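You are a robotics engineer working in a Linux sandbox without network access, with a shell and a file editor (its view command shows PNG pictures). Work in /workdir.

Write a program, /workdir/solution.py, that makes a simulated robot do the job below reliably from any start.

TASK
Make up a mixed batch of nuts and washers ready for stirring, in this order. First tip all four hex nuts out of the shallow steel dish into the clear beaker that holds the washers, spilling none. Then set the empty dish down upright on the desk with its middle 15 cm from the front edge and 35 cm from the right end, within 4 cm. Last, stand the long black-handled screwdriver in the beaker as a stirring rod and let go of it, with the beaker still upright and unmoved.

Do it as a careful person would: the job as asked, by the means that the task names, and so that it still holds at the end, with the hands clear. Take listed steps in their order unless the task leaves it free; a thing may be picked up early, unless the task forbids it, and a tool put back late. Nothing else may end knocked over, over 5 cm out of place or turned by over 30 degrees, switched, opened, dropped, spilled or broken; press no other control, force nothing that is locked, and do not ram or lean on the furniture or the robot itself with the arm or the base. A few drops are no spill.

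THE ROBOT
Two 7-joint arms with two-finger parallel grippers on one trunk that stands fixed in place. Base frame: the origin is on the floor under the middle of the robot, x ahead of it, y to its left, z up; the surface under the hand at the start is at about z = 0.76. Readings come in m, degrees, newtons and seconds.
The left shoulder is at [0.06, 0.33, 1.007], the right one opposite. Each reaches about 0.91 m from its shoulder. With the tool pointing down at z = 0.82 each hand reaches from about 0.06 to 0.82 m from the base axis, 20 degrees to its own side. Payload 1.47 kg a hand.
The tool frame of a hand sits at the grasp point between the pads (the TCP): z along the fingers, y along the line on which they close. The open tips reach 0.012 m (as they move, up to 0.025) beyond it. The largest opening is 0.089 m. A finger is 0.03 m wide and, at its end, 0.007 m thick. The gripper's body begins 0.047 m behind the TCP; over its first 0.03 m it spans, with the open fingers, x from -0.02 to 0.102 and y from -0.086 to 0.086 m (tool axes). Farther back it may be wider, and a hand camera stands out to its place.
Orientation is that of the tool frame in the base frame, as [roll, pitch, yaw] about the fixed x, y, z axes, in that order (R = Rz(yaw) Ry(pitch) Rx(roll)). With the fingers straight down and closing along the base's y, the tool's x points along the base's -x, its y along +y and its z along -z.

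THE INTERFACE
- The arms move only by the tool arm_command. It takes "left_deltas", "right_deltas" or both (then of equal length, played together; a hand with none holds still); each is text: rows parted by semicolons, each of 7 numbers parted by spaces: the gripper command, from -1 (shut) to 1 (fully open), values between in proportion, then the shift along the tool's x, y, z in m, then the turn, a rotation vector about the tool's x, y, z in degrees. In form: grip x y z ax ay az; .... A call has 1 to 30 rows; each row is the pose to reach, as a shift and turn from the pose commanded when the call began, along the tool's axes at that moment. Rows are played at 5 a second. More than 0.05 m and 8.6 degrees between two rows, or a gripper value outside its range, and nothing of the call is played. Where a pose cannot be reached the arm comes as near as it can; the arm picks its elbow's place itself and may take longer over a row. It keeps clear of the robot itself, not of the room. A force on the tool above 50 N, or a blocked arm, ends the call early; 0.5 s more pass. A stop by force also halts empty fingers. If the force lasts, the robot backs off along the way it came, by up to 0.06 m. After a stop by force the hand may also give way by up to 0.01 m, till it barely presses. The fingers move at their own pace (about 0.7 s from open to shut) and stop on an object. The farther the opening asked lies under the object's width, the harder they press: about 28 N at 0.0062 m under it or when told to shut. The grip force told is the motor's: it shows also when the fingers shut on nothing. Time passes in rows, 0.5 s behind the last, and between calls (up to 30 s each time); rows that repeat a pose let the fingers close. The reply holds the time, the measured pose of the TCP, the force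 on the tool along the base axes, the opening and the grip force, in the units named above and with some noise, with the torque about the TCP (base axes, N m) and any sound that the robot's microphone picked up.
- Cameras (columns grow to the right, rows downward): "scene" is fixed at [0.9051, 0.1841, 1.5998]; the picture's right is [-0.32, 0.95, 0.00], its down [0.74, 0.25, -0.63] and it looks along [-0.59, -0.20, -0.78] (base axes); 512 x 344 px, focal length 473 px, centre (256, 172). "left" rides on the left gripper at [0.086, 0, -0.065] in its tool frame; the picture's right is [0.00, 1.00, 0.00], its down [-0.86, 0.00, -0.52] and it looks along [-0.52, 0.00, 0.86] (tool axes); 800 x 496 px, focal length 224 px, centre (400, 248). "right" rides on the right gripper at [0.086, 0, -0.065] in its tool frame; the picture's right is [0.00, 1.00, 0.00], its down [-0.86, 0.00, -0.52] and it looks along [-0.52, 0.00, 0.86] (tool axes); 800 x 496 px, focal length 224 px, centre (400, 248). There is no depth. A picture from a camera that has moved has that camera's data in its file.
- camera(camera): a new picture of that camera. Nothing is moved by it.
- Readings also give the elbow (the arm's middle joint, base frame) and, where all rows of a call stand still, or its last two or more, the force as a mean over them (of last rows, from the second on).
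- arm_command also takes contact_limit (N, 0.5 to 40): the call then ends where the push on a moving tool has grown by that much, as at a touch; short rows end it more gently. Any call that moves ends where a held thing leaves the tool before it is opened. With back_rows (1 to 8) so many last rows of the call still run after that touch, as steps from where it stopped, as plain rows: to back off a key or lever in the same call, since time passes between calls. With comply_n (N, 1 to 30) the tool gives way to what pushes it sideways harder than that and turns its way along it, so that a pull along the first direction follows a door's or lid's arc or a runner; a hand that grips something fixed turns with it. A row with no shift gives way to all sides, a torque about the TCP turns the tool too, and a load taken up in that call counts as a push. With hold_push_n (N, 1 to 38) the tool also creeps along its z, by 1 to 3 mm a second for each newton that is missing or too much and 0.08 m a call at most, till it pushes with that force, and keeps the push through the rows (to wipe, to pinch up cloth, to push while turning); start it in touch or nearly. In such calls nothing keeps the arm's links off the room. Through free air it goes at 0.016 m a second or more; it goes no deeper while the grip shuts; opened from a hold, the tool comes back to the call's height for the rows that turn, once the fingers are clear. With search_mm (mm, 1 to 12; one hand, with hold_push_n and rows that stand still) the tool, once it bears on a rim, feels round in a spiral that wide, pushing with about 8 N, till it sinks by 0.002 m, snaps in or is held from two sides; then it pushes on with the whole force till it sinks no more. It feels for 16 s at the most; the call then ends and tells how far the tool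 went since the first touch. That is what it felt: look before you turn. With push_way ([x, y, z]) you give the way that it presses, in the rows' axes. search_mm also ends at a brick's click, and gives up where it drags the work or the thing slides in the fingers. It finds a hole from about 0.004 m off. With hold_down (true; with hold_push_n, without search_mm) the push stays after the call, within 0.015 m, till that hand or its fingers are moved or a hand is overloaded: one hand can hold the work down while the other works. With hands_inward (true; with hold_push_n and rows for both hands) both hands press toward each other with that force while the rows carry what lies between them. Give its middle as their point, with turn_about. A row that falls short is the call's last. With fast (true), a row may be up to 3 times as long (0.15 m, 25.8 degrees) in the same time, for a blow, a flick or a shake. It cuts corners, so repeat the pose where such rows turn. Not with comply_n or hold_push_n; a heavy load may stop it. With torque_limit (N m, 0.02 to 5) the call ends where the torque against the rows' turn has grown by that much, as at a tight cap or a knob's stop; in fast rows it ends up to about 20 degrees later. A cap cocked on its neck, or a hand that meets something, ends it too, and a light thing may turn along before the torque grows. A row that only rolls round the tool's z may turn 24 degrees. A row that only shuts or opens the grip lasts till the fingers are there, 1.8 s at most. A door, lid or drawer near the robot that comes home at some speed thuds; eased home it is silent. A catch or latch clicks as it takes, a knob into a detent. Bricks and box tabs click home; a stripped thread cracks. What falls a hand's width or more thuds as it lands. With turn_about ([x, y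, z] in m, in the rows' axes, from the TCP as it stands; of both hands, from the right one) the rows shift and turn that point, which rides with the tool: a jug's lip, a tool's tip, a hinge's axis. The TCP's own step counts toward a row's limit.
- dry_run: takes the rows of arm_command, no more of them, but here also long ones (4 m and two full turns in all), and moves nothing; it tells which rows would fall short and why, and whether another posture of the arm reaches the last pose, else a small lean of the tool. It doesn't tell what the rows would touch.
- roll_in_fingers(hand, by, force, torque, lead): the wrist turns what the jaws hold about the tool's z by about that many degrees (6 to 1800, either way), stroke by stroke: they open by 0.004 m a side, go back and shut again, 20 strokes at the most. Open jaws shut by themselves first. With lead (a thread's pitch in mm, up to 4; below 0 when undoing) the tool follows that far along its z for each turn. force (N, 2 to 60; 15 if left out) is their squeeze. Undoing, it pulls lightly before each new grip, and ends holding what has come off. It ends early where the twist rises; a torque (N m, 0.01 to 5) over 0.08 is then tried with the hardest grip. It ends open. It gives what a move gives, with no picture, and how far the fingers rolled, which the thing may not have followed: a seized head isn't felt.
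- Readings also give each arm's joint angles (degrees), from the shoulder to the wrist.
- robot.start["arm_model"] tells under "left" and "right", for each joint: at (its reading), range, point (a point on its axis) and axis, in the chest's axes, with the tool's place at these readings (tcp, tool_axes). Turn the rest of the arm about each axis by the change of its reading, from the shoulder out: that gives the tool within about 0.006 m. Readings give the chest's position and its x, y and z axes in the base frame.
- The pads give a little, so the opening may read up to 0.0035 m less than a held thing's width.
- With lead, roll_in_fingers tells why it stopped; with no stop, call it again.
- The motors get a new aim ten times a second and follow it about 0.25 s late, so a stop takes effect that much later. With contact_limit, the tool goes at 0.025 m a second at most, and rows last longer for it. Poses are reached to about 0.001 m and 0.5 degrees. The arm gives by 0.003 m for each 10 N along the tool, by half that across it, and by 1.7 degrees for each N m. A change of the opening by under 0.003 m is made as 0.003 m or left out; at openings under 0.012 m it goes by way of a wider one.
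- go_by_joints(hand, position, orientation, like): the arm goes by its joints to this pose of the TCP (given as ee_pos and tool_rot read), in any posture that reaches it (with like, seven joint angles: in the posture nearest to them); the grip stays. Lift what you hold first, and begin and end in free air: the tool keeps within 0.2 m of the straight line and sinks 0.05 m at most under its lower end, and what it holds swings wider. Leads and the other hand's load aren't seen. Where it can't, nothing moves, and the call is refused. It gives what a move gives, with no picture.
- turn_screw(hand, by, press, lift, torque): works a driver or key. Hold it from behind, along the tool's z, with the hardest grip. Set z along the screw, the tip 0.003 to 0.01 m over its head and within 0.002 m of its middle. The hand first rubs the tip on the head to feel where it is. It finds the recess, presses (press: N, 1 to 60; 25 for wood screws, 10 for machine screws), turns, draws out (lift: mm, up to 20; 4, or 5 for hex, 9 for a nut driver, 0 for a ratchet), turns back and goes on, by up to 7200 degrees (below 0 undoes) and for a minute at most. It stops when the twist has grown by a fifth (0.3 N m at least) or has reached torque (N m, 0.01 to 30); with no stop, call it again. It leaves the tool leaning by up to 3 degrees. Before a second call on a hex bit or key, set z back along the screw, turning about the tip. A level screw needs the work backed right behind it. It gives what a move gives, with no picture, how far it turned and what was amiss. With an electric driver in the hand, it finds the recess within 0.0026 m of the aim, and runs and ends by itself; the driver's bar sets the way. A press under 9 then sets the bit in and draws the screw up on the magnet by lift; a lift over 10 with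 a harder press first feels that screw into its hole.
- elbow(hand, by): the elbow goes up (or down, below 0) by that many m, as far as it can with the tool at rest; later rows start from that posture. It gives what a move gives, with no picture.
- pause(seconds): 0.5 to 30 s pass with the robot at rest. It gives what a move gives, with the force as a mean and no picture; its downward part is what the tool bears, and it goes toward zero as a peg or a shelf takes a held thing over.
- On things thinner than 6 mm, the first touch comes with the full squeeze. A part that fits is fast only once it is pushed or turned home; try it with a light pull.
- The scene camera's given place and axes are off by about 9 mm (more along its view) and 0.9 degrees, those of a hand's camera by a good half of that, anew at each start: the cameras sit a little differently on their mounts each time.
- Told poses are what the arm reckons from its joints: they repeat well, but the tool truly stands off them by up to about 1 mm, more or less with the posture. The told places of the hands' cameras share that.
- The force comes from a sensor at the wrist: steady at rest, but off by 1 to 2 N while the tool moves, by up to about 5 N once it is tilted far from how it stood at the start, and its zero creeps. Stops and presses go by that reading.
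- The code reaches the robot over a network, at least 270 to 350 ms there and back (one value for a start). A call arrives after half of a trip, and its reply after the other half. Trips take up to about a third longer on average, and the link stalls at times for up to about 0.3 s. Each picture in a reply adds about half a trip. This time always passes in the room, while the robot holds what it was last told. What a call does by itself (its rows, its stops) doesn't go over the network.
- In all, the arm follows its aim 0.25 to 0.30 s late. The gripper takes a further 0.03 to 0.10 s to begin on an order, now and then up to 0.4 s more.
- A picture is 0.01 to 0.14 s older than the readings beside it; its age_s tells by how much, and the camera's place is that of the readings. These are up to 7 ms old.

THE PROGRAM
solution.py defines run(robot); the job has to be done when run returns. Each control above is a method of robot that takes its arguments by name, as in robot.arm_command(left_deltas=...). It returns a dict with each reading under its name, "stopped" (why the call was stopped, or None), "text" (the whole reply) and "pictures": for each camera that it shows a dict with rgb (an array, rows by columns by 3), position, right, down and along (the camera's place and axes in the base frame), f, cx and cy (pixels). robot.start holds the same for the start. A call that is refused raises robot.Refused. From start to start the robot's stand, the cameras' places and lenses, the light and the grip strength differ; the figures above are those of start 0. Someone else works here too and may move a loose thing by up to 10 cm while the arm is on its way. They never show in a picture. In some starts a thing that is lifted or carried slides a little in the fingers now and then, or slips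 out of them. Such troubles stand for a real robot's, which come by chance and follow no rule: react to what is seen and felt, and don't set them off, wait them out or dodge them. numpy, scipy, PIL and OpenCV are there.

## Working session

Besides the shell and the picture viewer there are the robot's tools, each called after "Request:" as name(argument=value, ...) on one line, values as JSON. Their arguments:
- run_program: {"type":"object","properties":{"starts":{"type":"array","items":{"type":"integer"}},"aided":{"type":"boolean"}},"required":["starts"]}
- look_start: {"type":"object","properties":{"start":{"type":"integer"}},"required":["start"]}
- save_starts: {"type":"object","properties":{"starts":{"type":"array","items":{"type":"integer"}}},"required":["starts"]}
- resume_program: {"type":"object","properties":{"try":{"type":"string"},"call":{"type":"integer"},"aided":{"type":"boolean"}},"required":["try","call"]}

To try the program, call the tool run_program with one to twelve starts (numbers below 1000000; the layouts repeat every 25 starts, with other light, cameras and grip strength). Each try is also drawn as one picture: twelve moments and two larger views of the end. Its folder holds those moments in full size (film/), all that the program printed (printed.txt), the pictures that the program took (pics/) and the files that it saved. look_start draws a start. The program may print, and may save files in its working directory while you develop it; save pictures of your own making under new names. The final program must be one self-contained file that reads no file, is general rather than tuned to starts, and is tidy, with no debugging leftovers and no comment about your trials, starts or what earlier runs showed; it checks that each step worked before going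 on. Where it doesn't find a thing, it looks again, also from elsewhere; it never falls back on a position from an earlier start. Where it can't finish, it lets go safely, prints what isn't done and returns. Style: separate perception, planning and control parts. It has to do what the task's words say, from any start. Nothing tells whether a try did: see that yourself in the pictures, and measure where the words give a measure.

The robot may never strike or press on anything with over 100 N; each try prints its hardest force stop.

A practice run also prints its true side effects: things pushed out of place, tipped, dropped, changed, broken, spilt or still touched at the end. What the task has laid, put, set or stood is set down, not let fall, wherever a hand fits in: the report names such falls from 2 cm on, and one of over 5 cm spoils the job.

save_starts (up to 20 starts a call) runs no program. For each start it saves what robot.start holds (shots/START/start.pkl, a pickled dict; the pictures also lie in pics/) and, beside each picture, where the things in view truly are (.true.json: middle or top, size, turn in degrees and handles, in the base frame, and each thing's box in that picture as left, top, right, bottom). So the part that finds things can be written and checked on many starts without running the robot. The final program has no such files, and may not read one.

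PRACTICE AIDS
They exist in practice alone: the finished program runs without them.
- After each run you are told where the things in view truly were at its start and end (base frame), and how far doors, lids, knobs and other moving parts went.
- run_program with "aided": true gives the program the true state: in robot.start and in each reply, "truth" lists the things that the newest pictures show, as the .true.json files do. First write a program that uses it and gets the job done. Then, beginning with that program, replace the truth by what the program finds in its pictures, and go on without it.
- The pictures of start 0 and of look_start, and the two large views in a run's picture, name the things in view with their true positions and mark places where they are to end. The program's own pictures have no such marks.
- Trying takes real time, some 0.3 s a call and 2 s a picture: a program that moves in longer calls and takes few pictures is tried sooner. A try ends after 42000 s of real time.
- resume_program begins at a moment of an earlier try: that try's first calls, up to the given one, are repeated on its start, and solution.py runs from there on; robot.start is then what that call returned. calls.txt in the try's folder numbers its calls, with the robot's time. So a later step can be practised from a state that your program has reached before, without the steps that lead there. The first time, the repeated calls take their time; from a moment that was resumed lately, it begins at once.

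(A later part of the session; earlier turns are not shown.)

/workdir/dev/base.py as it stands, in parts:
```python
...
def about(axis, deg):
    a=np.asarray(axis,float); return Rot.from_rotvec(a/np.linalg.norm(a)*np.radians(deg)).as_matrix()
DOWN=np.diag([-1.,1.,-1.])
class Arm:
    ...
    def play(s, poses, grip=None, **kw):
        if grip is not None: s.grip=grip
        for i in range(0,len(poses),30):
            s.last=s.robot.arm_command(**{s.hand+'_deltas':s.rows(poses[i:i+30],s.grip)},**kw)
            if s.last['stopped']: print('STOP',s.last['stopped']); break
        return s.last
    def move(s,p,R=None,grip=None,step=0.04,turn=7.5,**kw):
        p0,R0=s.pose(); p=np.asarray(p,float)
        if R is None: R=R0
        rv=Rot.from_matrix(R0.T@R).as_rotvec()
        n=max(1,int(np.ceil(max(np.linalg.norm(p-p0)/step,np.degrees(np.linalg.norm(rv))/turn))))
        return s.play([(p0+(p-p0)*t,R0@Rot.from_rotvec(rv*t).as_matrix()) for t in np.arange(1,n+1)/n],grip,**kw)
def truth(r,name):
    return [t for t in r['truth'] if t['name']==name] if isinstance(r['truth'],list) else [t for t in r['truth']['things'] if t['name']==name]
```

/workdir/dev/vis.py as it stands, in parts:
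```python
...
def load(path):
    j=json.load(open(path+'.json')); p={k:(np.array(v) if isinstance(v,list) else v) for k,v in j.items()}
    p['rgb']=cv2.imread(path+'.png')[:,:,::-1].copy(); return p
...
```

View /workdir/tmp/a.png

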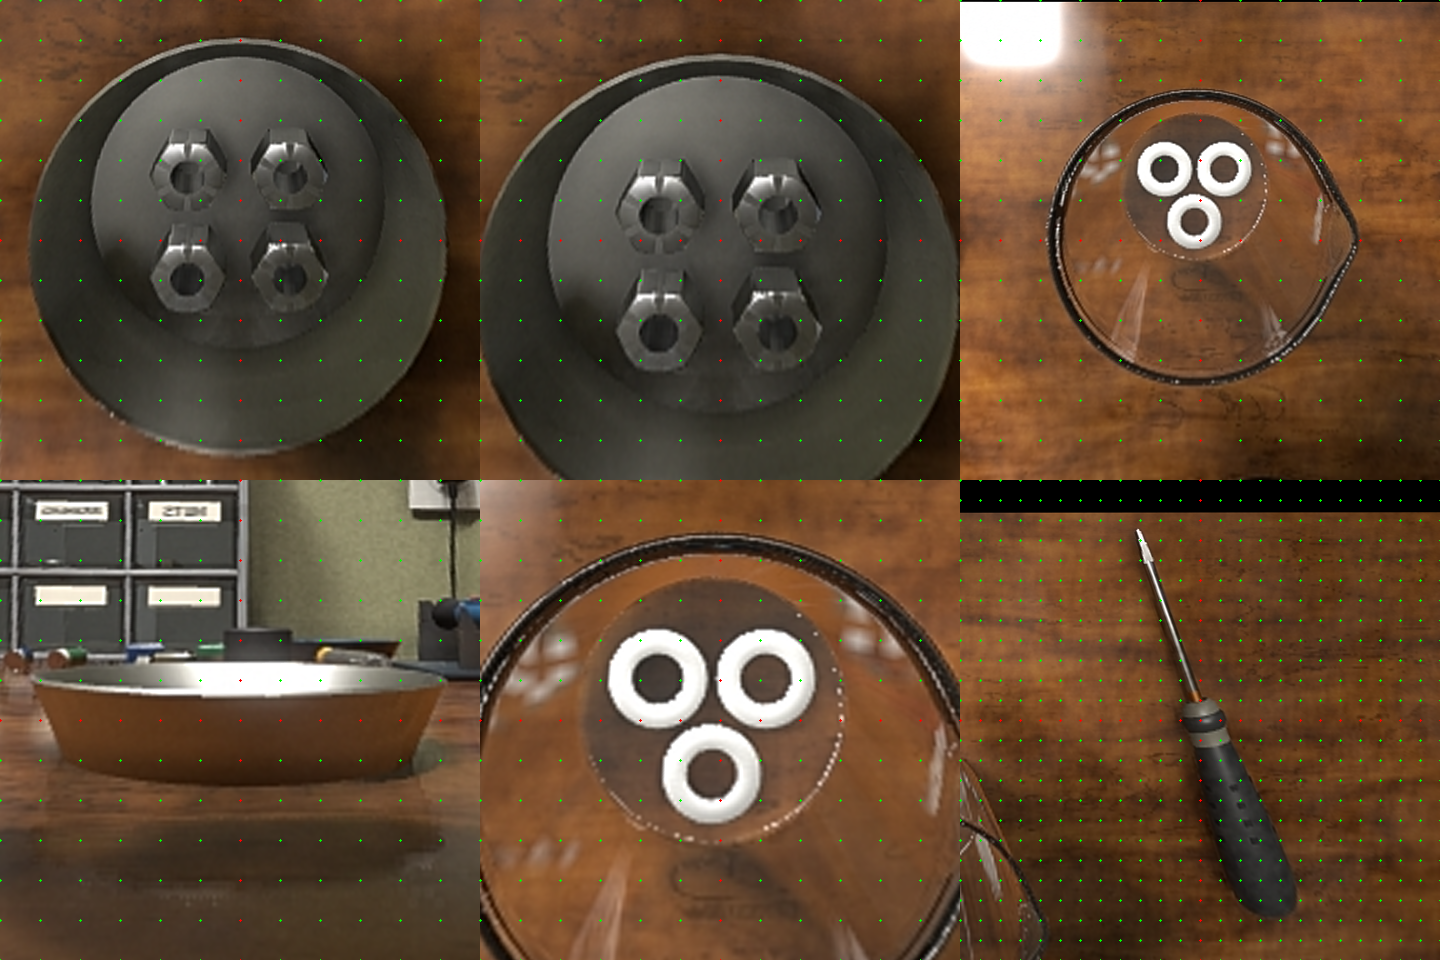

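```bash
cd /workdir && cat > dev/kin.py <<'E'
import numpy as np, pickle
from scipy.spatial.transform import Rotation as Rot
from base import *
class Kin:
    def __init__(s,start,hand):
        m=start['arm_model'][hand]; s.q0=np.array(m['at']); s.rng=np.array(m['range'])
        s.pt=np.array(m['point'])+[0,0,1.007]; s.ax=np.array(m['axis']); s.ax/=np.linalg.norm(s.ax,axis=1)[:,None]
        s.tcp=np.array(m['tcp'])+[0,0,1.007]; s.R=np.array(m['tool_axes']).T
    def fk(s,q):
        R=np.eye(3); t=np.zeros(3); P=[];A=[]
        for i in range(7):
            P.append(R@s.pt[i]+t); A.append(R@s.ax[i])
            Ri=about(s.ax[i],q[i]-s.q0[i]); t=t+R@(s.pt[i]-Ri@s.pt[i]); R=R@Ri
        return R@s.tcp+t,R@s.R,np.array(P),np.array(A)
    def ik(s,q,p,R,it=30):
        q=q.copy()
        for k in range(it):
            pp,RR,P,A=s.fk(q)
            e=np.r_[p-pp,0.3*Rot.from_matrix(R@RR.T).as_rotvec()]
            if np.linalg.norm(e)<1e-4: break
            J=np.vstack([np.cross(A,pp-P).T,0.3*A.T])
            free=np.ones(7,bool)
            for _ in range(3):
                Jf=J*free; dq=np.degrees(Jf.T@np.linalg.solve(Jf@Jf.T+1e-4*np.eye(6),e))
                bad=((q+dq<s.rng[:,0]+1)|(q+dq>s.rng[:,1]-1))&free
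                if not bad.any(): break
                free&=~bad
            q+=dq*min(1,10/max(1e-9,abs(dq).max()))
        return q,np.linalg.norm(e),np.linalg.svd(J)[1][-1]
    def follow(s,q,p,R,via=None):
        p0,R0,_,_=s.fk(q); rv=Rot.from_matrix(R@R0.T).as_rotvec() if via is None else via
        n=int(max(np.linalg.norm(p-p0)/0.02,np.degrees(np.linalg.norm(rv))/4))+1
        worst=0; smin=9
        for t in np.arange(1,n+1)/n:
            q,e,sv=s.ik(q,p0+(p-p0)*t,Rot.from_rotvec(rv*t).as_matrix()@R0); worst=max(worst,e); smin=min(smin,sv)
        return q,worst,smin
E
cd dev && cat > /tmp/k1.py <<'E'
import sys; sys.path.insert(0,'/workdir/dev')
from kin import *
np.set_printoptions(precision=2,suppress=True,linewidth=170)
st=pickle.load(open('/workdir/shots/0/start.pkl','rb'))
Z=np.array([0,0,1.])
K=Kin(st,'right')
for dish,bk in [((0.59,-0.08),(0.57,0.08)),((0.54,-0.13),(0.52,0.03))]:
  for az in [-180,-150,-135,-120,-90,-60]:
    u=np.array([np.cos(np.radians(az)),np.sin(np.radians(az)),0])
    for sg in (1,-1):
        z=-np.cos(.366)*Z+np.sin(.366)*u; y=sg*(np.cos(.366)*u+np.sin(.366)*Z); R=np.c_[np.cross(y,z),y,z]
        p=np.r_[dish,0.777]-0.048*u
        yaw=np.degrees(np.arctan2(-sg*u[0],sg*u[1]))
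        if yaw>30: yaw-=360
        q,w,sm=K.follow(K.q0,p+[0,0,0.1],about(Z,yaw)@DOWN,via=Z*np.radians(yaw))
        q,w2,sm=K.follow(q,p,R); qg=q.copy(); w=max(w,w2)
        ax=np.cross(Z,u); smin=sm
        for phi in range(0,130,10):
            Rr=about(ax,phi); lip=np.r_[bk,0.87]
            q,w2,sm=K.follow(q,lip-Rr@(0.098*u),Rr@R); w=max(w,w2); smin=min(smin,sm)
        P=K.fk(q)[2]
        print(az,sg,'yaw %4.0f'%yaw,'err %.3f smin %.3f'%(w,smin),qg.round(),q.round(),'wrist',P[4],'elb',P[3])
E
python3 /tmp/k1.py
```

```text
-180 1 yaw -270 err 0.073 smin 0.001 [ 29.  70. -24.  40.  28.  94. 103.] [127. 115. -85. 125.  30.   4. 173.] wrist [0.28 0.   0.91] elb [-0.06 -0.09  0.88]
-180 -1 yaw  -90 err 0.073 smin 0.001 [ 28.  69. -20.  40.  25.  93. -76.] [ 102.   39.  -46.  119. -106.   63.   71.] wrist [0.27 0.05 0.99] elb [ 0.05 -0.11  1.21]
-150 1 yaw -240 err 0.098 smin 0.000 [ 29.  78. -14.  23.  11. 101.  84.] [ 88.  63. -49. 128.  29. -77. 127.] wrist [ 0.35 -0.1   0.86] elb [ 0.11 -0.05  1.11]
-150 -1 yaw  -60 err 0.098 smin 0.000 [ 28.  78. -12.  23.   9. 101. -96.] [ 88.  63. -49. 128.  29. -77. -53.] wrist [ 0.35 -0.1   0.86] elb [ 0.11 -0.05  1.11]
-135 1 yaw -225 err 0.099 smin 0.006 [ 37.  73. -27.  35.  18.  95.  67.] [  2.  55.  37. 127. -22. -84.  64.] wrist [ 0.35 -0.1   0.85] elb [ 0.32 -0.29  1.14]
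-135 -1 yaw  -45 err 0.099 smin 0.006 [  36.   72.  -23.   35.   15.   95. -112.] [   2.   55.   37.  127.  -22.  -84. -116.] wrist [ 0.35 -0.1   0.85] elb [ 0.32 -0.29  1.14]
-120 1 yaw -210 err 0.092 smin 0.000 [ 44.  66. -28.  50.  15.  86.  54.] [-45. 117.  86. 136. -12. -29. -17.] wrist [ 0.36 -0.14  0.94] elb [ 0.28 -0.48  0.87]
-120 -1 yaw  -30 err 0.092 smin 0.000 [  43.   65.  -25.   50.   12.   86. -125.] [ -43.  108.   79.  134.  -30.  -32. -174.] wrist [ 0.36 -0.13  0.91] elb [ 0.3  -0.48  0.91]
-90 1 yaw -180 err 0.055 smin 0.004 [ 55.  54. -30.  76.   7.  67.  30.] [-16.  43.  35. 107.  91.  72. -58.] wrist [ 0.53 -0.22  0.98] elb [ 0.29 -0.36  1.19]
-90 -1 yaw    0 err 0.055 smin 0.005 [  54.   53.  -28.   76.    5.   67. -149.] [ -47.  117.   91.  113.  -26.   27. -174.] wrist [ 0.49 -0.21  0.91] elb [ 0.28 -0.49  0.88]
-60 1 yaw -150 err 0.000 smin 0.031 [ 63.  43. -32.  98.  -0.  47.   8.] [  6.  66.  11.  59.  79. 106. -32.] wrist [ 0.66 -0.21  0.96] elb [ 0.35 -0.29  1.08]
-60 -1 yaw -330 err 0.020 smin 0.056 [ 78.  53. -51.  97.  23.  50. 173.] [ 36.  77. -54.  61. 138. 134. 156.] wrist [ 0.66 -0.21  0.95] elb [ 0.32 -0.19  1.04]
-180 1 yaw -270 err 0.022 smin 0.006 [ 32.  50. -21.  77.  22.  78.  97.] [141. 112. -78. 139.  30.   1. 174.] wrist [ 0.23 -0.05  0.91] elb [-0.11 -0.12  0.88]
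-180 -1 yaw  -90 err 0.022 smin 0.006 [ 33.  50. -22.  77.  23.  78. -84.] [  69.   21.   -5.  135. -116.   87.   68.] wrist [0.22 0.   0.99] elb [ 0.12 -0.19  1.26]
-150 1 yaw -240 err 0.047 smin 0.005 [ 39.  52. -23.  74.  15.  79.  75.] [104.  75. -61. 144.  33. -77. 148.] wrist [ 0.3  -0.17  0.88] elb [ 0.03 -0.04  1.06]
-150 -1 yaw  -60 err 0.047 smin 0.005 [  40.   52.  -24.   74.   16.   79. -105.] [104.  75. -61. 144.  33. -77. -32.] wrist [ 0.3  -0.17  0.88] elb [ 0.03 -0.04  1.06]
-135 1 yaw -225 err 0.046 smin 0.007 [ 43.  50. -24.  77.  11.  76.  65.] [-22.  68.  57. 143. -30. -83.  40.] wrist [ 0.28 -0.13  0.87] elb [ 0.34 -0.4   1.09]
-135 -1 yaw  -45 err 0.046 smin 0.007 [  44.   50.  -25.   77.   12.   76. -116.] [ -22.   68.   57.  143.  -30.  -83. -140.] wrist [ 0.28 -0.13  0.87] elb [ 0.34 -0.4   1.09]
-120 1 yaw -210 err 0.039 smin 0.007 [ 47.  47. -24.  83.   7.  71.  54.] [  1.  14.  19. 146. 138.  80. -79.] wrist [ 0.36 -0.23  0.99] elb [ 0.18 -0.31  1.28]
-120 -1 yaw  -30 err 0.039 smin 0.008 [  49.   48.  -26.   83.    9.   71. -127.] [ -56.  106.   73.  148.  -33.  -33. -174.] wrist [ 0.31 -0.18  0.91] elb [ 0.26 -0.53  0.91]
-90 1 yaw -180 err 0.201 smin 0.000 [ 55.  39. -25.  99.  -2.  57.  35.] [  6.  91.  -6.   3.  96. 108.  -6.] wrist [ 0.7  -0.26  1.  ] elb [ 0.35 -0.3   0.95]
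-90 -1 yaw    0 err 0.202 smin 0.000 [  58.   40.  -29.   99.    1.   57. -148.] [   6.   95.  -82.    3.  176.  112. -174.] wrist [ 0.69 -0.26  0.95] elb [ 0.35 -0.35  0.97]
-60 1 yaw -150 err 0.000 smin 0.085 [ 60.  30. -27. 117. -13.  39.  16.] [  5.  52.   3.  81.  79. 111. -43.] wrist [ 0.62 -0.26  0.97] elb [ 0.32 -0.3   1.14]
-60 -1 yaw -330 err 0.000 smin 0.089 [ 86.  44. -55. 116.  22.  41. 172.] [ 33.  60. -41.  81. 109. 134. 139.] wrist [ 0.62 -0.26  0.97] elb [ 0.31 -0.21  1.12]
```

```bash
cd /workdir/dev && cat > /tmp/k2.py <<'E'
import sys; sys.path.insert(0,'/workdir/dev')
from kin import *
np.set_printoptions(precision=2,suppress=True,linewidth=170)
st=pickle.load(open('/workdir/shots/0/start.pkl','rb'))
Z=np.array([0,0,1.])
K=Kin(st,'right')
def hd(a): return np.array([np.cos(np.radians(a)),np.sin(np.radians(a)),0])
def gripR(a):
    w=hd(a); z=-np.cos(.366)*Z+np.sin(.366)*w; y=(np.cos(.366)*w+np.sin(.366)*Z); return np.c_[np.cross(y,z),y,z]
for dish,bk in [((0.59,-0.08),(0.57,0.08)),((0.59,-0.08),(0.64,0.15)),((0.54,-0.13),(0.52,0.03)),((0.54,-0.13),(0.44,-0.05))]:
  rad=np.degrees(np.arctan2(bk[1]+.33,bk[0]-.06)); print('radial',rad)
  q1,w1,sm=K.follow(K.q0,np.r_[dish,0.9]-0.048*hd(60),gripR(60))
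  q1,w1,sm=K.follow(q1,np.r_[dish,0.79]-0.048*hd(60),gripR(60)); print('grasp',q1.round(),w1,sm)
  q1,w1,sm=K.follow(q1,np.r_[dish,0.9]-0.048*hd(60),gripR(60))
  for off in [45,30,0]:
    for rel in [-90,-105,-120]:
        az=rad+rel; u=hd(az); wv=hd(az+off); R=gripR(az+off)
        ax=np.cross(Z,u); smin=9; q=q1; w=0
        for phi in range(0,130,10):
            Rr=about(ax,phi); lip=np.r_[bk,0.86+0.03*(phi<30)]
            q,w2,sm=K.follow(q,lip-Rr@(0.05*u+0.048*wv-0.01*Z),Rr@R); w=max(w,w2); smin=min(smin,sm)
            if phi==0: qg=q.copy()
        P=K.fk(q)[2]
        print(off,rel,'err %.3f smin %.3f'%(w,smin),qg.round(),q.round(),'wrist',P[4],'j7',P[6],'elb',P[3])
E
python3 /tmp/k2.py
```

```text
radial 38.79655209830817
grasp [  45.   26.  -24.  121.   55.   28. -174.] 3.697486315866943e-06 0.08605302412181522
45 -90 err 0.000 smin 0.080 [ 92.  36. -50.  98.  13.  45. -41.] [ 16.  60. -10.  76.  97. 115. -83.] wrist [ 0.63 -0.23  0.92] j7 [ 0.63 -0.11  0.89] elb [ 0.33 -0.26  1.11]
45 -105 err 0.000 smin 0.081 [ 89.  46. -52.  84.  17.  57. -27.] [ 23.  48. -16. 100. 108. 110. -93.] wrist [ 0.55 -0.24  0.93] j7 [ 0.58 -0.12  0.89] elb [ 0.3  -0.24  1.17]
45 -120 err 0.000 smin 0.067 [ 82.  56. -52.  65.  21.  71. -14.] [  33.   39.  -22.  118.  123.  105. -100.] wrist [ 0.48 -0.23  0.93] j7 [ 0.53 -0.12  0.89] elb [ 0.26 -0.22  1.2 ]
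30 -90 err 0.000 smin 0.079 [ 91.  43. -52.  88.  16.  55. -26.] [ 16.  64. -10.  65.  95. 116. -64.] wrist [ 0.65 -0.23  0.93] j7 [ 0.65 -0.11  0.9 ] elb [ 0.34 -0.26  1.09]
30 -105 err 0.000 smin 0.072 [ 85.  53. -52.  70.  20.  69. -13.] [ 23.  50. -17.  93. 105. 110. -75.] wrist [ 0.58 -0.24  0.94] j7 [ 0.6  -0.12  0.9 ] elb [ 0.3  -0.24  1.16]
30 -120 err 0.000 smin 0.031 [ 71.  66. -51.  41.  24.  87.   2.] [ 33.  40. -24. 113. 118. 104. -83.] wrist [ 0.51 -0.23  0.95] j7 [ 0.55 -0.12  0.9 ] elb [ 0.26 -0.22  1.2 ]
0 -90 err 0.012 smin 0.000 [ 80.  59. -53.  58.  22.  81.   2.] [ 13.  91. -18.  16. 110. 121. -14.] wrist [ 0.69 -0.21  0.92] j7 [ 0.69 -0.09  0.92] elb [ 0.35 -0.28  0.95]
0 -105 err 0.013 smin 0.001 [ 60.  67. -26.  28.   5.  96.  23.] [  5.  60.   9.  71.  82. 102. -39.] wrist [ 0.64 -0.23  0.95] j7 [ 0.65 -0.11  0.92] elb [ 0.34 -0.3   1.11]
0 -120 err 0.043 smin 0.000 [ 56.  66. -18.  27.   0.  95.  38.] [-13.  50.  31.  96.  81.  79. -51.] wrist [ 0.57 -0.23  0.96] j7 [ 0.6  -0.12  0.92] elb [ 0.31 -0.36  1.16]
radial 39.61068824002659
grasp [  45.   26.  -24.  121.   55.   28. -174.] 3.697486315866943e-06 0.08605302412181522
45 -90 err 0.005 smin 0.000 [ 76.  56. -46.  63.  23.  60. -44.] [ 16.  94.  -6.  15. 107. 104. -56.] wrist [ 0.67 -0.16  0.89] j7 [ 0.7  -0.04  0.89] elb [ 0.34 -0.26  0.93]
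45 -105 err 0.002 smin 0.001 [ 59.  71. -33.  23.  12.  81. -21.] [  9.  62.  12.  73.  96.  89. -85.] wrist [ 0.62 -0.17  0.92] j7 [ 0.65 -0.05  0.89] elb [ 0.34 -0.28  1.1 ]
45 -120 err 0.038 smin 0.007 [ 58.  69. -23.  27.   0.  79.  -5.] [ -16.   63.   49.   93.   89.   58. -103.] wrist [ 0.56 -0.16  0.93] j7 [ 0.6  -0.05  0.89] elb [ 0.34 -0.37  1.11]
30 -90 err 0.025 smin 0.000 [ 69.  66. -47.  41.  24.  75. -26.] [  1. 101.  97.  29.  -0.  87. -33.] wrist [ 0.68 -0.16  0.9 ] j7 [ 0.7  -0.04  0.91] elb [ 0.35 -0.27  0.95]
30 -105 err 0.030 smin 0.000 [ 59.  67. -23.  30.   0.  79.  -4.] [ -5.  73.  41.  63.  66.  76. -62.] wrist [ 0.64 -0.17  0.93] j7 [ 0.68 -0.05  0.9 ] elb [ 0.35 -0.32  1.06]
30 -120 err 0.066 smin 0.001 [ 58.  67. -20.  31.  -2.  79.  10.] [-17.  66.  53.  88.  77.  55. -80.] wrist [ 0.58 -0.16  0.95] j7 [ 0.62 -0.05  0.9 ] elb [ 0.34 -0.37  1.1 ]
0 -90 err 0.076 smin 0.008 [ 59.  68. -22.  28.  -1.  83.  10.] [ 2. 99. 95. 28. -0. 90. -4.] wrist [ 0.68 -0.16  0.92] j7 [ 0.7  -0.04  0.93] elb [ 0.35 -0.27  0.97]
0 -105 err 0.084 smin 0.000 [ 58.  66. -19.  30.  -1.  83.  24.] [  2. 100.  96.  29.  -0.  83.  -7.] wrist [ 0.68 -0.16  0.91] j7 [ 0.71 -0.04  0.92] elb [ 0.35 -0.27  0.96]
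0 -120 err 0.115 smin 0.005 [ 55.  67. -19.  28.   1.  84.  36.] [-17.  83.  68.  71.  40.  56. -29.] wrist [ 0.63 -0.16  0.94] j7 [ 0.67 -0.05  0.92] elb [ 0.35 -0.37  1.03]
radial 38.04704253182609
grasp [  18.   15.    1.  136.   46.   19. -174.] 8.733935901477792e-05 0.06524391327904844
45 -90 err 0.000 smin 0.072 [ 42.  14.  11. 115. -30.  44. -10.] [-11.  52.  21.  94.  73. 100. -90.] wrist [ 0.58 -0.28  0.92] j7 [ 0.58 -0.16  0.89] elb [ 0.32 -0.36  1.15]
45 -105 err 0.000 smin 0.072 [ 47.  21.   8. 103. -29.  54.   3.] [ -13.   41.   21.  114.   86.   93. -101.] wrist [ 0.51 -0.29  0.93] j7 [ 0.53 -0.17  0.89] elb [ 0.29 -0.36  1.19]
45 -120 err 0.000 smin 0.066 [ 51.  29.   4.  90. -26.  63.  13.] [ -13.   33.   22.  130.  103.   89. -113.] wrist [ 0.44 -0.28  0.94] j7 [ 0.48 -0.17  0.89] elb [ 0.26 -0.36  1.23]
30 -90 err 0.000 smin 0.072 [ 45.  19.  10. 106. -30.  54.   4.] [-11.  55.  24.  87.  67. 100. -71.] wrist [ 0.6  -0.28  0.94] j7 [ 0.6  -0.16  0.9 ] elb [ 0.33 -0.36  1.14]
30 -105 err 0.000 smin 0.072 [ 49.  27.   6.  93. -27.  63.  15.] [-13.  42.  22. 108.  81.  92. -83.] wrist [ 0.53 -0.29  0.95] j7 [ 0.55 -0.17  0.9 ] elb [ 0.29 -0.36  1.19]
30 -120 err 0.000 smin 0.073 [ 53.  36.   2.  78. -22.  73.  24.] [-11.  32.  19. 125.  98.  88. -93.] wrist [ 0.46 -0.28  0.95] j7 [ 0.5  -0.17  0.9 ] elb [ 0.26 -0.35  1.23]
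0 -90 err 0.000 smin 0.072 [ 50.  32.   6.  85. -25.  72.  27.] [ -8.  67.  29.  64.  57. 107. -33.] wrist [ 0.66 -0.25  0.94] j7 [ 0.65 -0.13  0.92] elb [ 0.35 -0.34  1.08]
0 -105 err 0.000 smin 0.073 [ 53.  42.   2.  68. -19.  82.  36.] [-13.  51.  25.  91.  69.  95. -46.] wrist [ 0.59 -0.28  0.95] j7 [ 0.6  -0.16  0.92] elb [ 0.32 -0.36  1.15]
0 -120 err 0.000 smin 0.035 [ 53.  56.  -3.  43. -13.  95.  43.] [-12.  38.  20. 111.  85.  89. -57.] wrist [ 0.52 -0.28  0.96] j7 [ 0.55 -0.17  0.92] elb [ 0.28 -0.36  1.21]
radial 36.38435181583589
grasp [  18.   15.    1.  136.   46.   19. -174.] 8.733935901477792e-05 0.06524391327904844
45 -90 err 0.000 smin 0.073 [ 14.  -6.  40. 138. -23.  39. -11.] [  -0.   38.   -4.  115.   75.  116. -103.] wrist [ 0.5  -0.36  0.93] j7 [ 0.5  -0.25  0.89] elb [ 0.28 -0.33  1.2 ]
45 -105 err 0.000 smin 0.072 [ 22.   3.  34. 128. -30.  50.   9.] [   6.   30.  -12.  132.   86.  113. -111.] wrist [ 0.43 -0.37  0.94] j7 [ 0.44 -0.25  0.89] elb [ 0.25 -0.32  1.23]
45 -120 err 0.000 smin 0.067 [ 30.  11.  27. 117. -31.  59.  22.] [  18.   23.  -22.  147.  100.  111. -117.] wrist [ 0.36 -0.36  0.94] j7 [ 0.39 -0.25  0.89] elb [ 0.22 -0.3   1.26]
30 -90 err 0.000 smin 0.073 [ 18.   1.  38. 130. -28.  49.   8.] [ -7.  39.   4. 110.  69. 113. -85.] wrist [ 0.53 -0.35  0.95] j7 [ 0.52 -0.24  0.9 ] elb [ 0.28 -0.35  1.2 ]
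30 -105 err 0.000 smin 0.072 [ 27.   9.  30. 119. -30.  58.  23.] [ -1.  29.  -5. 127.  81. 109. -93.] wrist [ 0.46 -0.37  0.95] j7 [ 0.47 -0.25  0.9 ] elb [ 0.25 -0.34  1.24]
30 -120 err 0.000 smin 0.072 [ 34.  17.  23. 109. -29.  66.  34.] [ 10.  21. -15. 143.  94. 106. -99.] wrist [ 0.38 -0.36  0.96] j7 [ 0.41 -0.25  0.9 ] elb [ 0.21 -0.32  1.26]
0 -90 err 0.000 smin 0.072 [ 29.  13.  29. 114. -29.  66.  36.] [-15.  48.  20.  95.  58. 110. -49.] wrist [ 0.58 -0.33  0.96] j7 [ 0.56 -0.22  0.92] elb [ 0.31 -0.38  1.17]
0 -105 err 0.000 smin 0.072 [ 36.  21.  22. 103. -26.  73.  46.] [-12.  36.  10. 113.  70. 106. -58.] wrist [ 0.52 -0.35  0.96] j7 [ 0.51 -0.24  0.92] elb [ 0.27 -0.37  1.22]
0 -120 err 0.000 smin 0.072 [ 40.  27.  15.  92. -21.  79.  55.] [ -4.  25.  -1. 130.  83. 103. -65.] wrist [ 0.44 -0.36  0.97] j7 [ 0.46 -0.25  0.92] elb [ 0.23 -0.34  1.25]
```

```bash
cd /workdir && cat dev/base.py > solution.py; cat >> solution.py <<'E'
Z=np.array([0,0,1.])
def hd(a): return np.array([np.cos(np.radians(a)),np.sin(np.radians(a)),0])
S=np.radians(21)
def gripR(a):
    w=hd(a); z=-np.cos(S)*Z+np.sin(S)*w; y=(np.cos(S)*w+np.sin(S)*Z); return np.c_[np.cross(y,z),y,z]
def gcmd(gap): return gap/0.0888*2-1
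def run(robot):
    np.set_printoptions(precision=4,suppress=True)
    R=Arm(robot,'right'); L=Arm(robot,'left')
    def show(tag): 
        r=R.last; print(tag,r['time'],r['right_ee_pos'],r['right_tool_rot'],'F',r['right_force'],'T',r['right_wrist_torque'],'gap',r['right_finger_gap'],r['right_grasp_force'],r['right_joint angles'],r['stopped'],[ (k,v) for k,v in r.items() if 'sound' in k or 'hear' in k])
    def snap(tag,c='right'):
        r=robot.camera(camera=c); print('  pic',tag,[(t['name'][:4],t['centre'],t['tilt']) for t in r['truth'] if t['name'] in('nut','fuse dish','lab beaker')])
    dish=np.array(truth(robot.start,'fuse dish')[0]['centre']); bk=np.array(truth(robot.start,'lab beaker')[0]['centre'])-[0,0.002,0]
    L.move([0.36,0.30,1.15])
    for gap in (0.0888,0.05,0.022,0.0):
        R.move([dish[0]-0.12,dish[1]-0.05,0.80],DOWN,grip=gcmd(gap)); R.last=robot.pause(seconds=0.5)
        R.move([dish[0]-0.12,dish[1]-0.05,0.765],DOWN,step=0.002,contact_limit=3); show('touch %.3f'%gap)
        if gap==0: print(R.last['text'])
        R.move([dish[0]-0.12,dish[1]-0.05,0.80],DOWN)
    a=40; w=hd(a); G=gripR(a)
    tip=np.r_[dish[:2],0.76]-0.044*w+0.007*Z
    reach=0.024
    R.move(tip-G[:,2]*(reach+0.05),G,grip=gcmd(0.022)); snap('pre')
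    R.move(tip-G[:,2]*reach,G,step=0.004,contact_limit=4); show('down'); snap('down')
    R.move(R.pose()[0],G,grip=-1); R.last=robot.pause(seconds=1); show('shut'); snap('shut')
    R.move(R.pose()[0]+0.02*Z,G,step=0.005); R.last=robot.pause(seconds=1); show('lift'); snap('lift')
    tcp_in_dish=np.array([0,0,0.])+R.pose()[0]-0.02*Z-np.r_[dish[:2],0.76]
    R.move(R.pose()[0]+0.11*Z,G,step=0.015)
    rad=np.degrees(np.arctan2(bk[1]+.33,bk[0]-.06)); az=rad-90; u=hd(az); Y=about(Z,az+45-a)
    ax=np.cross(Z,u)
    def pose(phi,h):
        Rr=about(ax,phi); lip=np.r_[bk[:2],0.855+h]-0.008*u
        return lip+Rr@(Y@tcp_in_dish-0.05*u-0.019*Z), Rr@Y@G
    R.move(*pose(0,0.035),step=0.015,turn=4); show('over'); snap('over')
    R.move(*pose(20,0.025),turn=3); 
    for phi,h in [(40,0.015),(60,0.007),(70,0.003),(80,0.0),(90,-0.003),(100,-0.003),(110,-0.003),(120,-0.002)]:
        R.move(*pose(phi,h),turn=1.0); show('phi %d'%phi); snap(phi)
        print([l for l in R.last['text'].split('\n') if not l.startswith(('left','right','chest','time'))])
    R.play([pose(p,0.0+0.035*(120-p)/120) for p in range(114,-1,-6)]); show('back')
    goal=np.array([0.47,-0.20,0.76])
    R.move(goal+tcp_in_dish+0.12*Z,G,step=0.02); R.move(goal+tcp_in_dish+0.01*Z,G,step=0.02)
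    R.move(goal+tcp_in_dish-0.005*Z,G,step=0.001,contact_limit=2); show('set')
    R.move(R.pose()[0],G,grip=gcmd(0.022)); R.move(R.pose()[0]-0.08*G[:,2],G,step=0.01); snap('end')
    R.move(bk+[0.05,0,0.1],DOWN,grip=1); snap('bk')
E
```

```text
(no output)
```

Request:
run_program(starts=[0], aided=true)

```text
start 0: the program ran to its end; ended at 114 s after 56 calls; force stops 0; side effects: none; picture: runs/003_start0/film.png
truly, at the start (base frame, m): fuse dish middle [0.54, -0.13, 0.77], turned -90.0 degrees; lab beaker middle [0.52, 0.032, 0.807], turned -90.0 degrees; nut middle [0.527, -0.117, 0.768], turned -90.0 degrees; nut middle [0.527, -0.143, 0.768], turned -90.0 degrees; nut middle [0.553, -0.117, 0.768], turned -90.0 degrees; nut middle [0.553, -0.143, 0.768], turned -90.0 degrees; desk front top [0.45, 0.25, 0.76], turned -90.0 degrees; flat screwdriver middle [0.472, 0.17, 0.769], turned -71.0 degrees
truly, at the end (base frame, m): fuse dish middle [0.469, -0.202, 0.77], turned -90.0 degrees; lab beaker middle [0.521, 0.031, 0.807], turned -90.0 degrees; nut middle [0.528, 0.048, 0.771], turned 88.0 degrees; nut middle [0.533, 0.027, 0.77], turned 39.0 degrees; nut middle [0.542, 0.032, 0.776], turned -22.0 degrees; nut middle [0.526, 0.011, 0.769], turned 47.0 degrees; desk front top [0.45, 0.25, 0.76], turned -90.0 degrees; flat screwdriver middle [0.472, 0.17, 0.769], turned -71.0 degrees; washer middle [0.534, 0.043, 0.765], turned -91.0 degrees; washer middle [0.507, 0.017, 0.765], turned -89.0 degrees; washer middle [0.507, 0.041, 0.765], turned -93.0 degrees; new sender float middle [0.69, -0.12, 0.775], turned -90.0 degrees; soldering iron middle [0.821, 0.02, 0.8], turned 0.0 degrees; solder dispenser middle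 [0.82, -0.061, 0.768], turned -10.0 degrees; fuse holder cap middle [0.692, 0.278, 0.821], turned -90.0 degrees; soldering iron stand middle [0.83, 0.02, 0.785], turned 0.0 degrees
truly, parts that move: soldering iron power key slides from 0 (shut) to 1 (open) mm: -0 at the start, -0 to -0 on the way, -0 at the end; tester switch turns from -10 (shut) to 10 (open) degrees: -10 at the start, -10 to -10 on the way, -10 at the end; fuel gauge needle turns from 0 (shut) to 100 (open) degrees: -0 at the start, -0 to -0 on the way, -0 at the end
, 0.031, 0.807], 0), ('nut', [0.528, 0.048, 0.771], 180), ('nut', [0.533, 0.027, 0.77], 169), ('nut', [0.542, 0.032, 0.776], 131), ('nut', [0.526, 0.011, 0.769], 9)]
['heard: thud']
phi 100 83.2 [0.5004, -0.0066, 0.9368] [-97.3, -44.3, 28.5] F [-3.7, -3.7, -3.0] T [0.44, 0.1, -0.72] gap 0.006 27.3 [11.7, 34.7, -2.6, 103.2, 77.1, 96.3, -93.9] None []
  pic 100 [('fuse', [0.514, 0.036, 0.906], 101), ('lab ', [0.521, 0.031, 0.807], 0), ('nut', [0.528, 0.048, 0.771], 180), ('nut', [0.533, 0.027, 0.77], 169), ('nut', [0.542, 0.032, 0.776], 131), ('nut', [0.526, 0.011, 0.769], 9)]
[]
phi 110 86.8 [0.5091, -0.0179, 0.9309] [-84.2, -41.4, 19.5] F [-4.2, -3.6, -3.2] T [0.38, 0.2, -0.78] gap 0.006 27.7 [7.6, 41.8, -0.5, 99.4, 80.2, 103.8, -93.4] None []
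  pic 110 [('fuse', [0.519, 0.029, 0.905], 111), ('lab ', [0.521, 0.031, 0.807], 0), ('nut', [0.528, 0.048, 0.771], 180), ('nut', [0.533, 0.027, 0.77], 169), ('nut', [0.542, 0.032, 0.776], 131), ('nut', [0.526, 0.011, 0.769], 9)]
[]
phi 120 90.5 [0.518, -0.0281, 0.9234] [-71.4, -37.7, 11.3] F [-4.5, -3.7, -3.4] T [0.3, 0.33, -0.81] gap 0.006 27.2 [3.9, 49.7, 2.2, 95.2, 83.2, 110.6, -92.8] None []
  pic 120 [('fuse', [0.526, 0.023, 0.904], 122), ('lab ', [0.521, 0.031, 0.807], 0), ('nut', [0.528, 0.048, 0.771], 180), ('nut', [0.533, 0.027, 0.77], 169), ('nut', [0.542, 0.032, 0.776], 131), ('nut', [0.526, 0.011, 0.769], 9)]
[]
back 96.0 [0.4318, 0.082, 0.9003] [159.2, -0.1, 82.9] F [0.7, -0.8, -0.7] T [0.13, 0.14, 0.04] gap 0.006 27.1 [56.7, 13.9, -3.6, 114.9, -25.2, 43.4, -12.4] None []
STOP stopped in row 12 (right hand): the force on the tool changed by as much as was asked; the commanded pose now lies on the row's line, as far along as the tool got
set 105.5 [0.4298, -0.2344, 0.7905] [158.9, -0.1, 130.3] F [0.2, -2.0, -1.1] T [0.36, -0.02, 0.08] gap 0.006 27.0 [97.8, -11.7, -89.9, 162.0, 1.1, 0.4, -125.3] stopped in row 12 (right hand): the force on the tool changed by as much as was asked; the commanded pose now lies on the row's line, as far along as the tool got []
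  pic end [('fuse', [0.469, -0.202, 0.77], 0), ('lab ', [0.521, 0.031, 0.807], 0), ('nut', [0.528, 0.048, 0.771], 180), ('nut', [0.533, 0.027, 0.77], 169), ('nut', [0.542, 0.032, 0.776], 131), ('nut', [0.526, 0.011, 0.769], 9)]
  pic bk [('fuse', [0.469, -0.202, 0.77], 0), ('lab ', [0.521, 0.031, 0.807], 0), ('nut', [0.528, 0.048, 0.771], 180), ('nut', [0.533, 0.027, 0.77], 169), ('nut', [0.542, 0.032, 0.776], 131), ('nut', [0.526, 0.011, 0.769], 9)]
```

```bash
cd /workdir && cut -c1-330 runs/003_start0/printed.txt | grep -v '^left\|^chest' | head -75; ls runs/003_start0/pics | grep png | tr '\n' ' '
cat > dev/mont.py <<'E'
import sys,cv2,numpy as np,glob,os
def mont(files,cols=3,scale=0.6,crop=None,out='/workdir/tmp/a.png'):
    ims=[]
    for f in files:
        im=cv2.imread(f)
        if crop and im.shape[1]==800: im=im[crop[1]:crop[3],crop[0]:crop[2]]
        im=cv2.resize(im,None,fx=scale,fy=scale,interpolation=cv2.INTER_AREA)
        if ims and im.shape!=ims[0].shape: im=cv2.resize(im,ims[0].shape[1::-1])
        cv2.putText(im,f.split('/')[-3][-9:]+' '+os.path.basename(f)[:-4],(3,14),0,0.45,(0,255,255),1); ims.append(im)
    while len(ims)%cols: ims.append(ims[0]*0)
    cv2.imwrite(out,np.vstack([np.hstack(ims[i:i+cols]) for i in range(0,len(ims),cols)]))
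if __name__=='__main__':
    fs=[f for f in sorted(glob.glob(sys.argv[1]+'/pics/*.png')) if not os.path.basename(f).startswith('000')]
    a=[int(x) for x in sys.argv[2:4]] or [0,99]
    mont(fs[a[0]:a[1]],4,0.5)
E
python3 dev/mont.py runs/003_start0
```

```text
STOP stopped in row 17 (right hand): the force on the tool changed by as much as was asked; the commanded pose now lies on the row's line, as far along as the tool got
touch 0.089 10.4 [0.4202, -0.1794, 0.7721] [-179.9, -0.1, 179.9] F [0.2, 0.2, 0.8] T [-0.05, 0.02, 0.0] gap 0.0888 0.2 [52.5, 9.0, -28.6, 145.4, 9.3, 27.1, -164.0] stopped in row 17 (right hand): the force on the tool changed by as much as was asked; the commanded pose now lies on the row's line, as far along as the tool got []
STOP stopped in row 11 (right hand): the force on the tool changed by as much as was asked; the commanded pose now lies on the row's line, as far along as the tool got
touch 0.050 17.7 [0.4202, -0.1795, 0.7828] [-179.9, 0.1, 179.8] F [-0.3, -0.2, 0.7] T [0.01, -0.03, 0.0] gap 0.05 0.1 [52.4, 6.7, -28.9, 145.5, 6.6, 28.7, -162.0] stopped in row 11 (right hand): the force on the tool changed by as much as was asked; the commanded pose now lies on the row's line, as far along as the tool got []
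STOP stopped in row 10 (right hand): the force on the tool changed by as much as was asked; the commanded pose now lies on the row's line, as far along as the tool got
touch 0.022 24.8 [0.4205, -0.1795, 0.785] [-179.8, -0.4, 179.8] F [-0.6, -0.1, 1.1] T [-0.01, -0.03, 0.0] gap 0.022 0.1 [51.8, 6.5, -28.4, 145.0, 6.2, 29.8, -161.7] stopped in row 10 (right hand): the force on the tool changed by as much as was asked; the commanded pose now lies on the row's line, as far along as the tool got []
STOP stopped in row 10 (right hand): the force on the tool changed by as much as was asked; the commanded pose now lies on the row's line, as far along as the tool got
touch 0.000 31.8 [0.4202, -0.1804, 0.784] [-179.9, -0.1, -179.9] F [-0.3, -0.1, 0.4] T [-0.01, -0.02, 0.0] gap 0.0 22.5 [51.3, 6.4, -28.0, 145.4, 6.0, 29.2, -162.0] stopped in row 10 (right hand): the force on the tool changed by as much as was asked; the commanded pose now lies on the row's line, as far along as the tool got []
time: 31.8
right_ee_pos: [0.4202, -0.1804, 0.784]
right_tool_rot: [-179.9, -0.1, -179.9]
right_force: [-0.3, -0.1, 0.4]
right_wrist_torque: [-0.01, -0.02, 0.0]
right_finger_gap: 0.0
right_grasp_force: 22.5
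right_joint angles: [51.3, 6.4, -28.0, 145.4, 6.0, 29.2, -162.0]
right_elbow: [0.1289, -0.2839, 1.2931]
right joints allow a turn about the tool's z of: [360.0, -10.0]
stopped in row 10 (right hand): the force on the tool changed by as much as was asked; the commanded pose now lies on the row's line, as far along as the tool got
  pic pre [('fuse', [0.54, -0.13, 0.77], 0), ('lab ', [0.52, 0.032, 0.807], 0), ('nut', [0.527, -0.117, 0.768], 0), ('nut', [0.527, -0.143, 0.768], 0), ('nut', [0.553, -0.117, 0.768], 0), ('nut', [0.553, -0.143, 0.768], 0)]
down 39.4 [0.4997, -0.1638, 0.7893] [158.8, 0.1, 130.3] F [-0.1, -1.5, -0.7] T [0.27, -0.02, 0.06] gap 0.022 0.1 [42.6, 13.5, -17.5, 140.5, 56.9, 10.7, -158.8] None []
  pic down [('fuse', [0.54, -0.13, 0.77], 0), ('lab ', [0.52, 0.032, 0.807], 0), ('nut', [0.527, -0.117, 0.768], 0), ('nut', [0.527, -0.143, 0.768], 0), ('nut', [0.553, -0.117, 0.768], 0), ('nut', [0.553, -0.143, 0.768], 0)]
shut 43.4 [0.4994, -0.1636, 0.7895] [158.7, 0.1, 129.8] F [0.5, -1.7, -0.4] T [0.34, -0.01, 0.1] gap 0.006 27.6 [42.7, 13.4, -17.4, 140.6, 57.1, 10.3, -158.5] None []
  pic shut [('fuse', [0.539, -0.132, 0.77], 0), ('lab ', [0.52, 0.032, 0.807], 0), ('nut', [0.526, -0.118, 0.768], 0), ('nut', [0.526, -0.144, 0.768], 0), ('nut', [0.552, -0.119, 0.768], 0), ('nut', [0.552, -0.145, 0.768], 0)]
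lift 47.6 [0.4993, -0.1642, 0.8086] [159.3, 0.0, 129.8] F [0.1, -1.4, -1.6] T [0.21, 0.03, 0.06] gap 0.006 27.0 [45.9, 9.8, -22.1, 142.0, 46.1, 12.5, -148.9] None []
  pic lift [('fuse', [0.539, -0.132, 0.788], 2), ('lab ', [0.52, 0.032, 0.807], 0), ('nut', [0.526, -0.119, 0.786], 2), ('nut', [0.526, -0.145, 0.787], 2), ('nut', [0.552, -0.119, 0.786], 2), ('nut', [0.552, -0.146, 0.786], 2)]
over 55.2 [0.4311, 0.0828, 0.8983] [159.0, 0.0, 83.1] F [0.7, -0.6, -1.4] T [0.11, 0.12, 0.02] gap 0.006 27.4 [60.4, 14.1, -7.4, 115.1, -24.4, 42.9, -12.8] None []
  pic over [('fuse', [0.482, 0.077, 0.877], 2), ('lab ', [0.52, 0.032, 0.807], 0), ('nut', [0.483, 0.095, 0.876], 2), ('nut', [0.464, 0.078, 0.876], 2), ('nut', [0.501, 0.077, 0.875], 2), ('nut', [0.481, 0.059, 0.876], 2)]
phi 40 63.3 [0.4477, 0.0608, 0.9341] [-170.2, -27.1, 75.3] F [-1.0, -2.1, -2.1] T [0.4, -0.07, -0.08] gap 0.006 27.3 [38.9, 8.4, -0.7, 118.4, 36.6, 43.2, -64.5] None []
  pic 40 [('fuse', [0.486, 0.072, 0.895], 42), ('lab ', [0.52, 0.032, 0.807], 0), ('nut', [0.5, 0.074, 0.887], 42), ('nut', [0.482, 0.058, 0.886], 42), ('nut', [0.508, 0.065, 0.875], 42), ('nut', [0.49, 0.049, 0.875], 42)]
[]
phi 60 68.9 [0.4638, 0.0414, 0.9422] [-150.2, -37.8, 64.5] F [-2.2, -2.8, -2.6] T [0.5, -0.12, -0.31] gap 0.006 27.4 [29.0, 12.6, -1.8, 114.9, 57.2, 59.2, -81.7] None []
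  pic 60 [('fuse', [0.493, 0.064, 0.901], 62), ('lab ', [0.52, 0.032, 0.807], 0), ('nut', [0.504, 0.067, 0.889], 62), ('nut', [0.489, 0.054, 0.888], 62), ('nut', [0.51, 0.061, 0.874], 62), ('nut', [0.496, 0.049, 0.873], 62)]
[]
phi 70 72.4 [0.472, 0.0289, 0.9436] [-138.3, -41.6, 56.9] F [-2.7, -2.8, -3.1] T [0.51, -0.1, -0.42] gap 0.006 27.1 [24.0, 16.5, -2.3, 112.8, 63.9, 68.6, -86.9] None []
  pic 70 [('fuse', [0.497, 0.057, 0.903], 71), ('lab ', [0.52, 0.032, 0.807], 0), ('nut', [0.501, 0.056, 0.887], 72), ('nut', [0.488, 0.035, 0.878], 95), ('nut', [0.511, 0.058, 0.874], 72), ('nut', [0.499, 0.047, 0.873], 72)]
[]
phi 80 76.0 [0.4827, 0.0181, 0.9433] [-125.4, -44.2, 48.3] F [-3.0, -3.0, -3.0] T [0.49, -0.06, -0.52] gap 0.006 26.9 [19.1, 21.9, -2.3, 109.7, 68.9, 78.0, -90.4] None []
  pic 80 [('fuse', [0.504, 0.052, 0.905], 81), ('lab ', [0.52, 0.032, 0.807], 0), ('nut', [0.506, 0.052, 0.888], 82), ('nut', [0.492, 0.033, 0.878], 105), ('nut', [0.514, 0.057, 0.875], 82), ('nut', [0.502, 0.046, 0.873], 82)]
[]
phi 90 79.6 [0.4913, 0.0062, 0.939] [-110.4, -45.0, 37.7] F [-3.3, -3.5, -2.9] T [0.5, 0.02, -0.62] gap 0.006 26.9 [16.1, 28.5, -3.9, 106.4, 74.0, 88.3, -93.0] None [('heard', 'thud')]
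  pic 90 [('fuse', [0.508, 0.045, 0.904], 92), ('lab ', [0.521, 0.031, 0.807], 0), ('nut', [0.528, 0.048, 0.771], 180), ('nut', [0.533, 0.027, 0.77], 169), ('nut', [0.542, 0.032, 0.776], 131), ('nut', [0.526, 0.011, 0.769], 9)]
['heard: thud']
phi 100 83.2 [0.5004, -0.0066, 0.9368] [-97.3, -44.3, 28.5] F [-3.7, -3.7, -3.0] T [0.44, 0.1, -0.72] gap 0.006 27.3 [11.7, 34.7, -2.6, 103.2, 77.1, 96.3, -93.9] None []
  pic 100 [('fuse', [0.514, 0.036, 0.906], 101), ('lab ', [0.521, 0.031, 0.807], 0), ('nut', [0.528, 0.048, 0.771], 180), ('nut', [0.533, 0.027, 0.77], 169), ('nut', [0.542, 0.032, 0.776], 131), ('nut', [0.526, 0.011, 0.769], 9)]
[]
phi 110 86.8 [0.5091, -0.0179, 0.9309] [-84.2, -41.4, 19.5] F [-4.2, -3.6, -3.2] T [0.38, 0.2, -0.78] gap 0.006 27.7 [7.6, 41.8, -0.5, 99.4, 80.2, 103.8, -93.4] None []
  pic 110 [('fuse', [0.519, 0.029, 0.905], 111), ('lab ', [0.521, 0.031, 0.807], 0), ('nut', [0.528, 0.048, 0.771], 180), ('nut', [0.533, 0.027, 0.77], 169), ('nut', [0.542, 0.032, 0.776], 131), ('nut', [0.526, 0.011, 0.769], 9)]
[]
phi 120 90.5 [0.518, -0.0281, 0.9234] [-71.4, -37.7, 11.3] F [-4.5, -3.7, -3.4] T [0.3, 0.33, -0.81] gap 0.006 27.2 [3.9, 49.7, 2.2, 95.2, 83.2, 110.6, -92.8] None []
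  pic 120 [('fuse', [0.526, 0.023, 0.904], 122), ('lab ', [0.521, 0.031, 0.807], 0), ('nut', [0.528, 0.048, 0.771], 180), ('nut', [0.533, 0.027, 0.77], 169), ('nut', [0.542, 0.032, 0.776], 131), ('nut', [0.526, 0.011, 0.769], 9)]
[]
back 96.0 [0.4318, 0.082, 0.9003] [159.2, -0.1, 82.9] F [0.7, -0.8, -0.7] T [0.13, 0.14, 0.04] gap 0.006 27.1 [56.7, 13.9, -3.6, 114.9, -25.2, 43.4, -12.4] None []
STOP stopped in row 12 (right hand): the force on the tool changed by as much as was asked; the commanded pose now lies on the row's line, as far along as the tool got
set 105.5 [0.4298, -0.2344, 0.7905] [158.9, -0.1, 130.3] F [0.2, -2.0, -1.1] T [0.36, -0.02, 0.08] gap 0.006 27.0 [97.8, -11.7, -89.9, 162.0, 1.1, 0.4, -125.3] stopped in row 12 (right hand): the force on the tool changed by as much as was asked; the commanded pose now lies on the row's line, as far along as the tool got []
  pic end [('fuse', [0.469, -0.202, 0.77], 0), ('lab ', [0.521, 0.031, 0.807], 0), ('nut', [0.528, 0.048, 0.771], 180), ('nut', [0.533, 0.027, 0.77], 169), ('nut', [0.542, 0.032, 0.776], 131), ('nut', [0.526, 0.011, 0.769], 9)]
  pic bk [('fuse', [0.469, -0.202, 0.77], 0), ('lab ', [0.521, 0.031, 0.807], 0), ('nut', [0.528, 0.048, 0.771], 180), ('nut', [0.533, 0.027, 0.77], 169), ('nut', [0.542, 0.032, 0.776], 131), ('nut', [0.526, 0.011, 0.769], 9)]
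000_left.png 000_right.png 000_scene.png 024_right.png 027_right.png 030_right.png 034_right.png 038_right.png 042_right.png 045_right.png 047_right.png 050_right.png 052_right.png 055_right.png 057_right.png 060_right.png 070_right.png 072_right.png 
```

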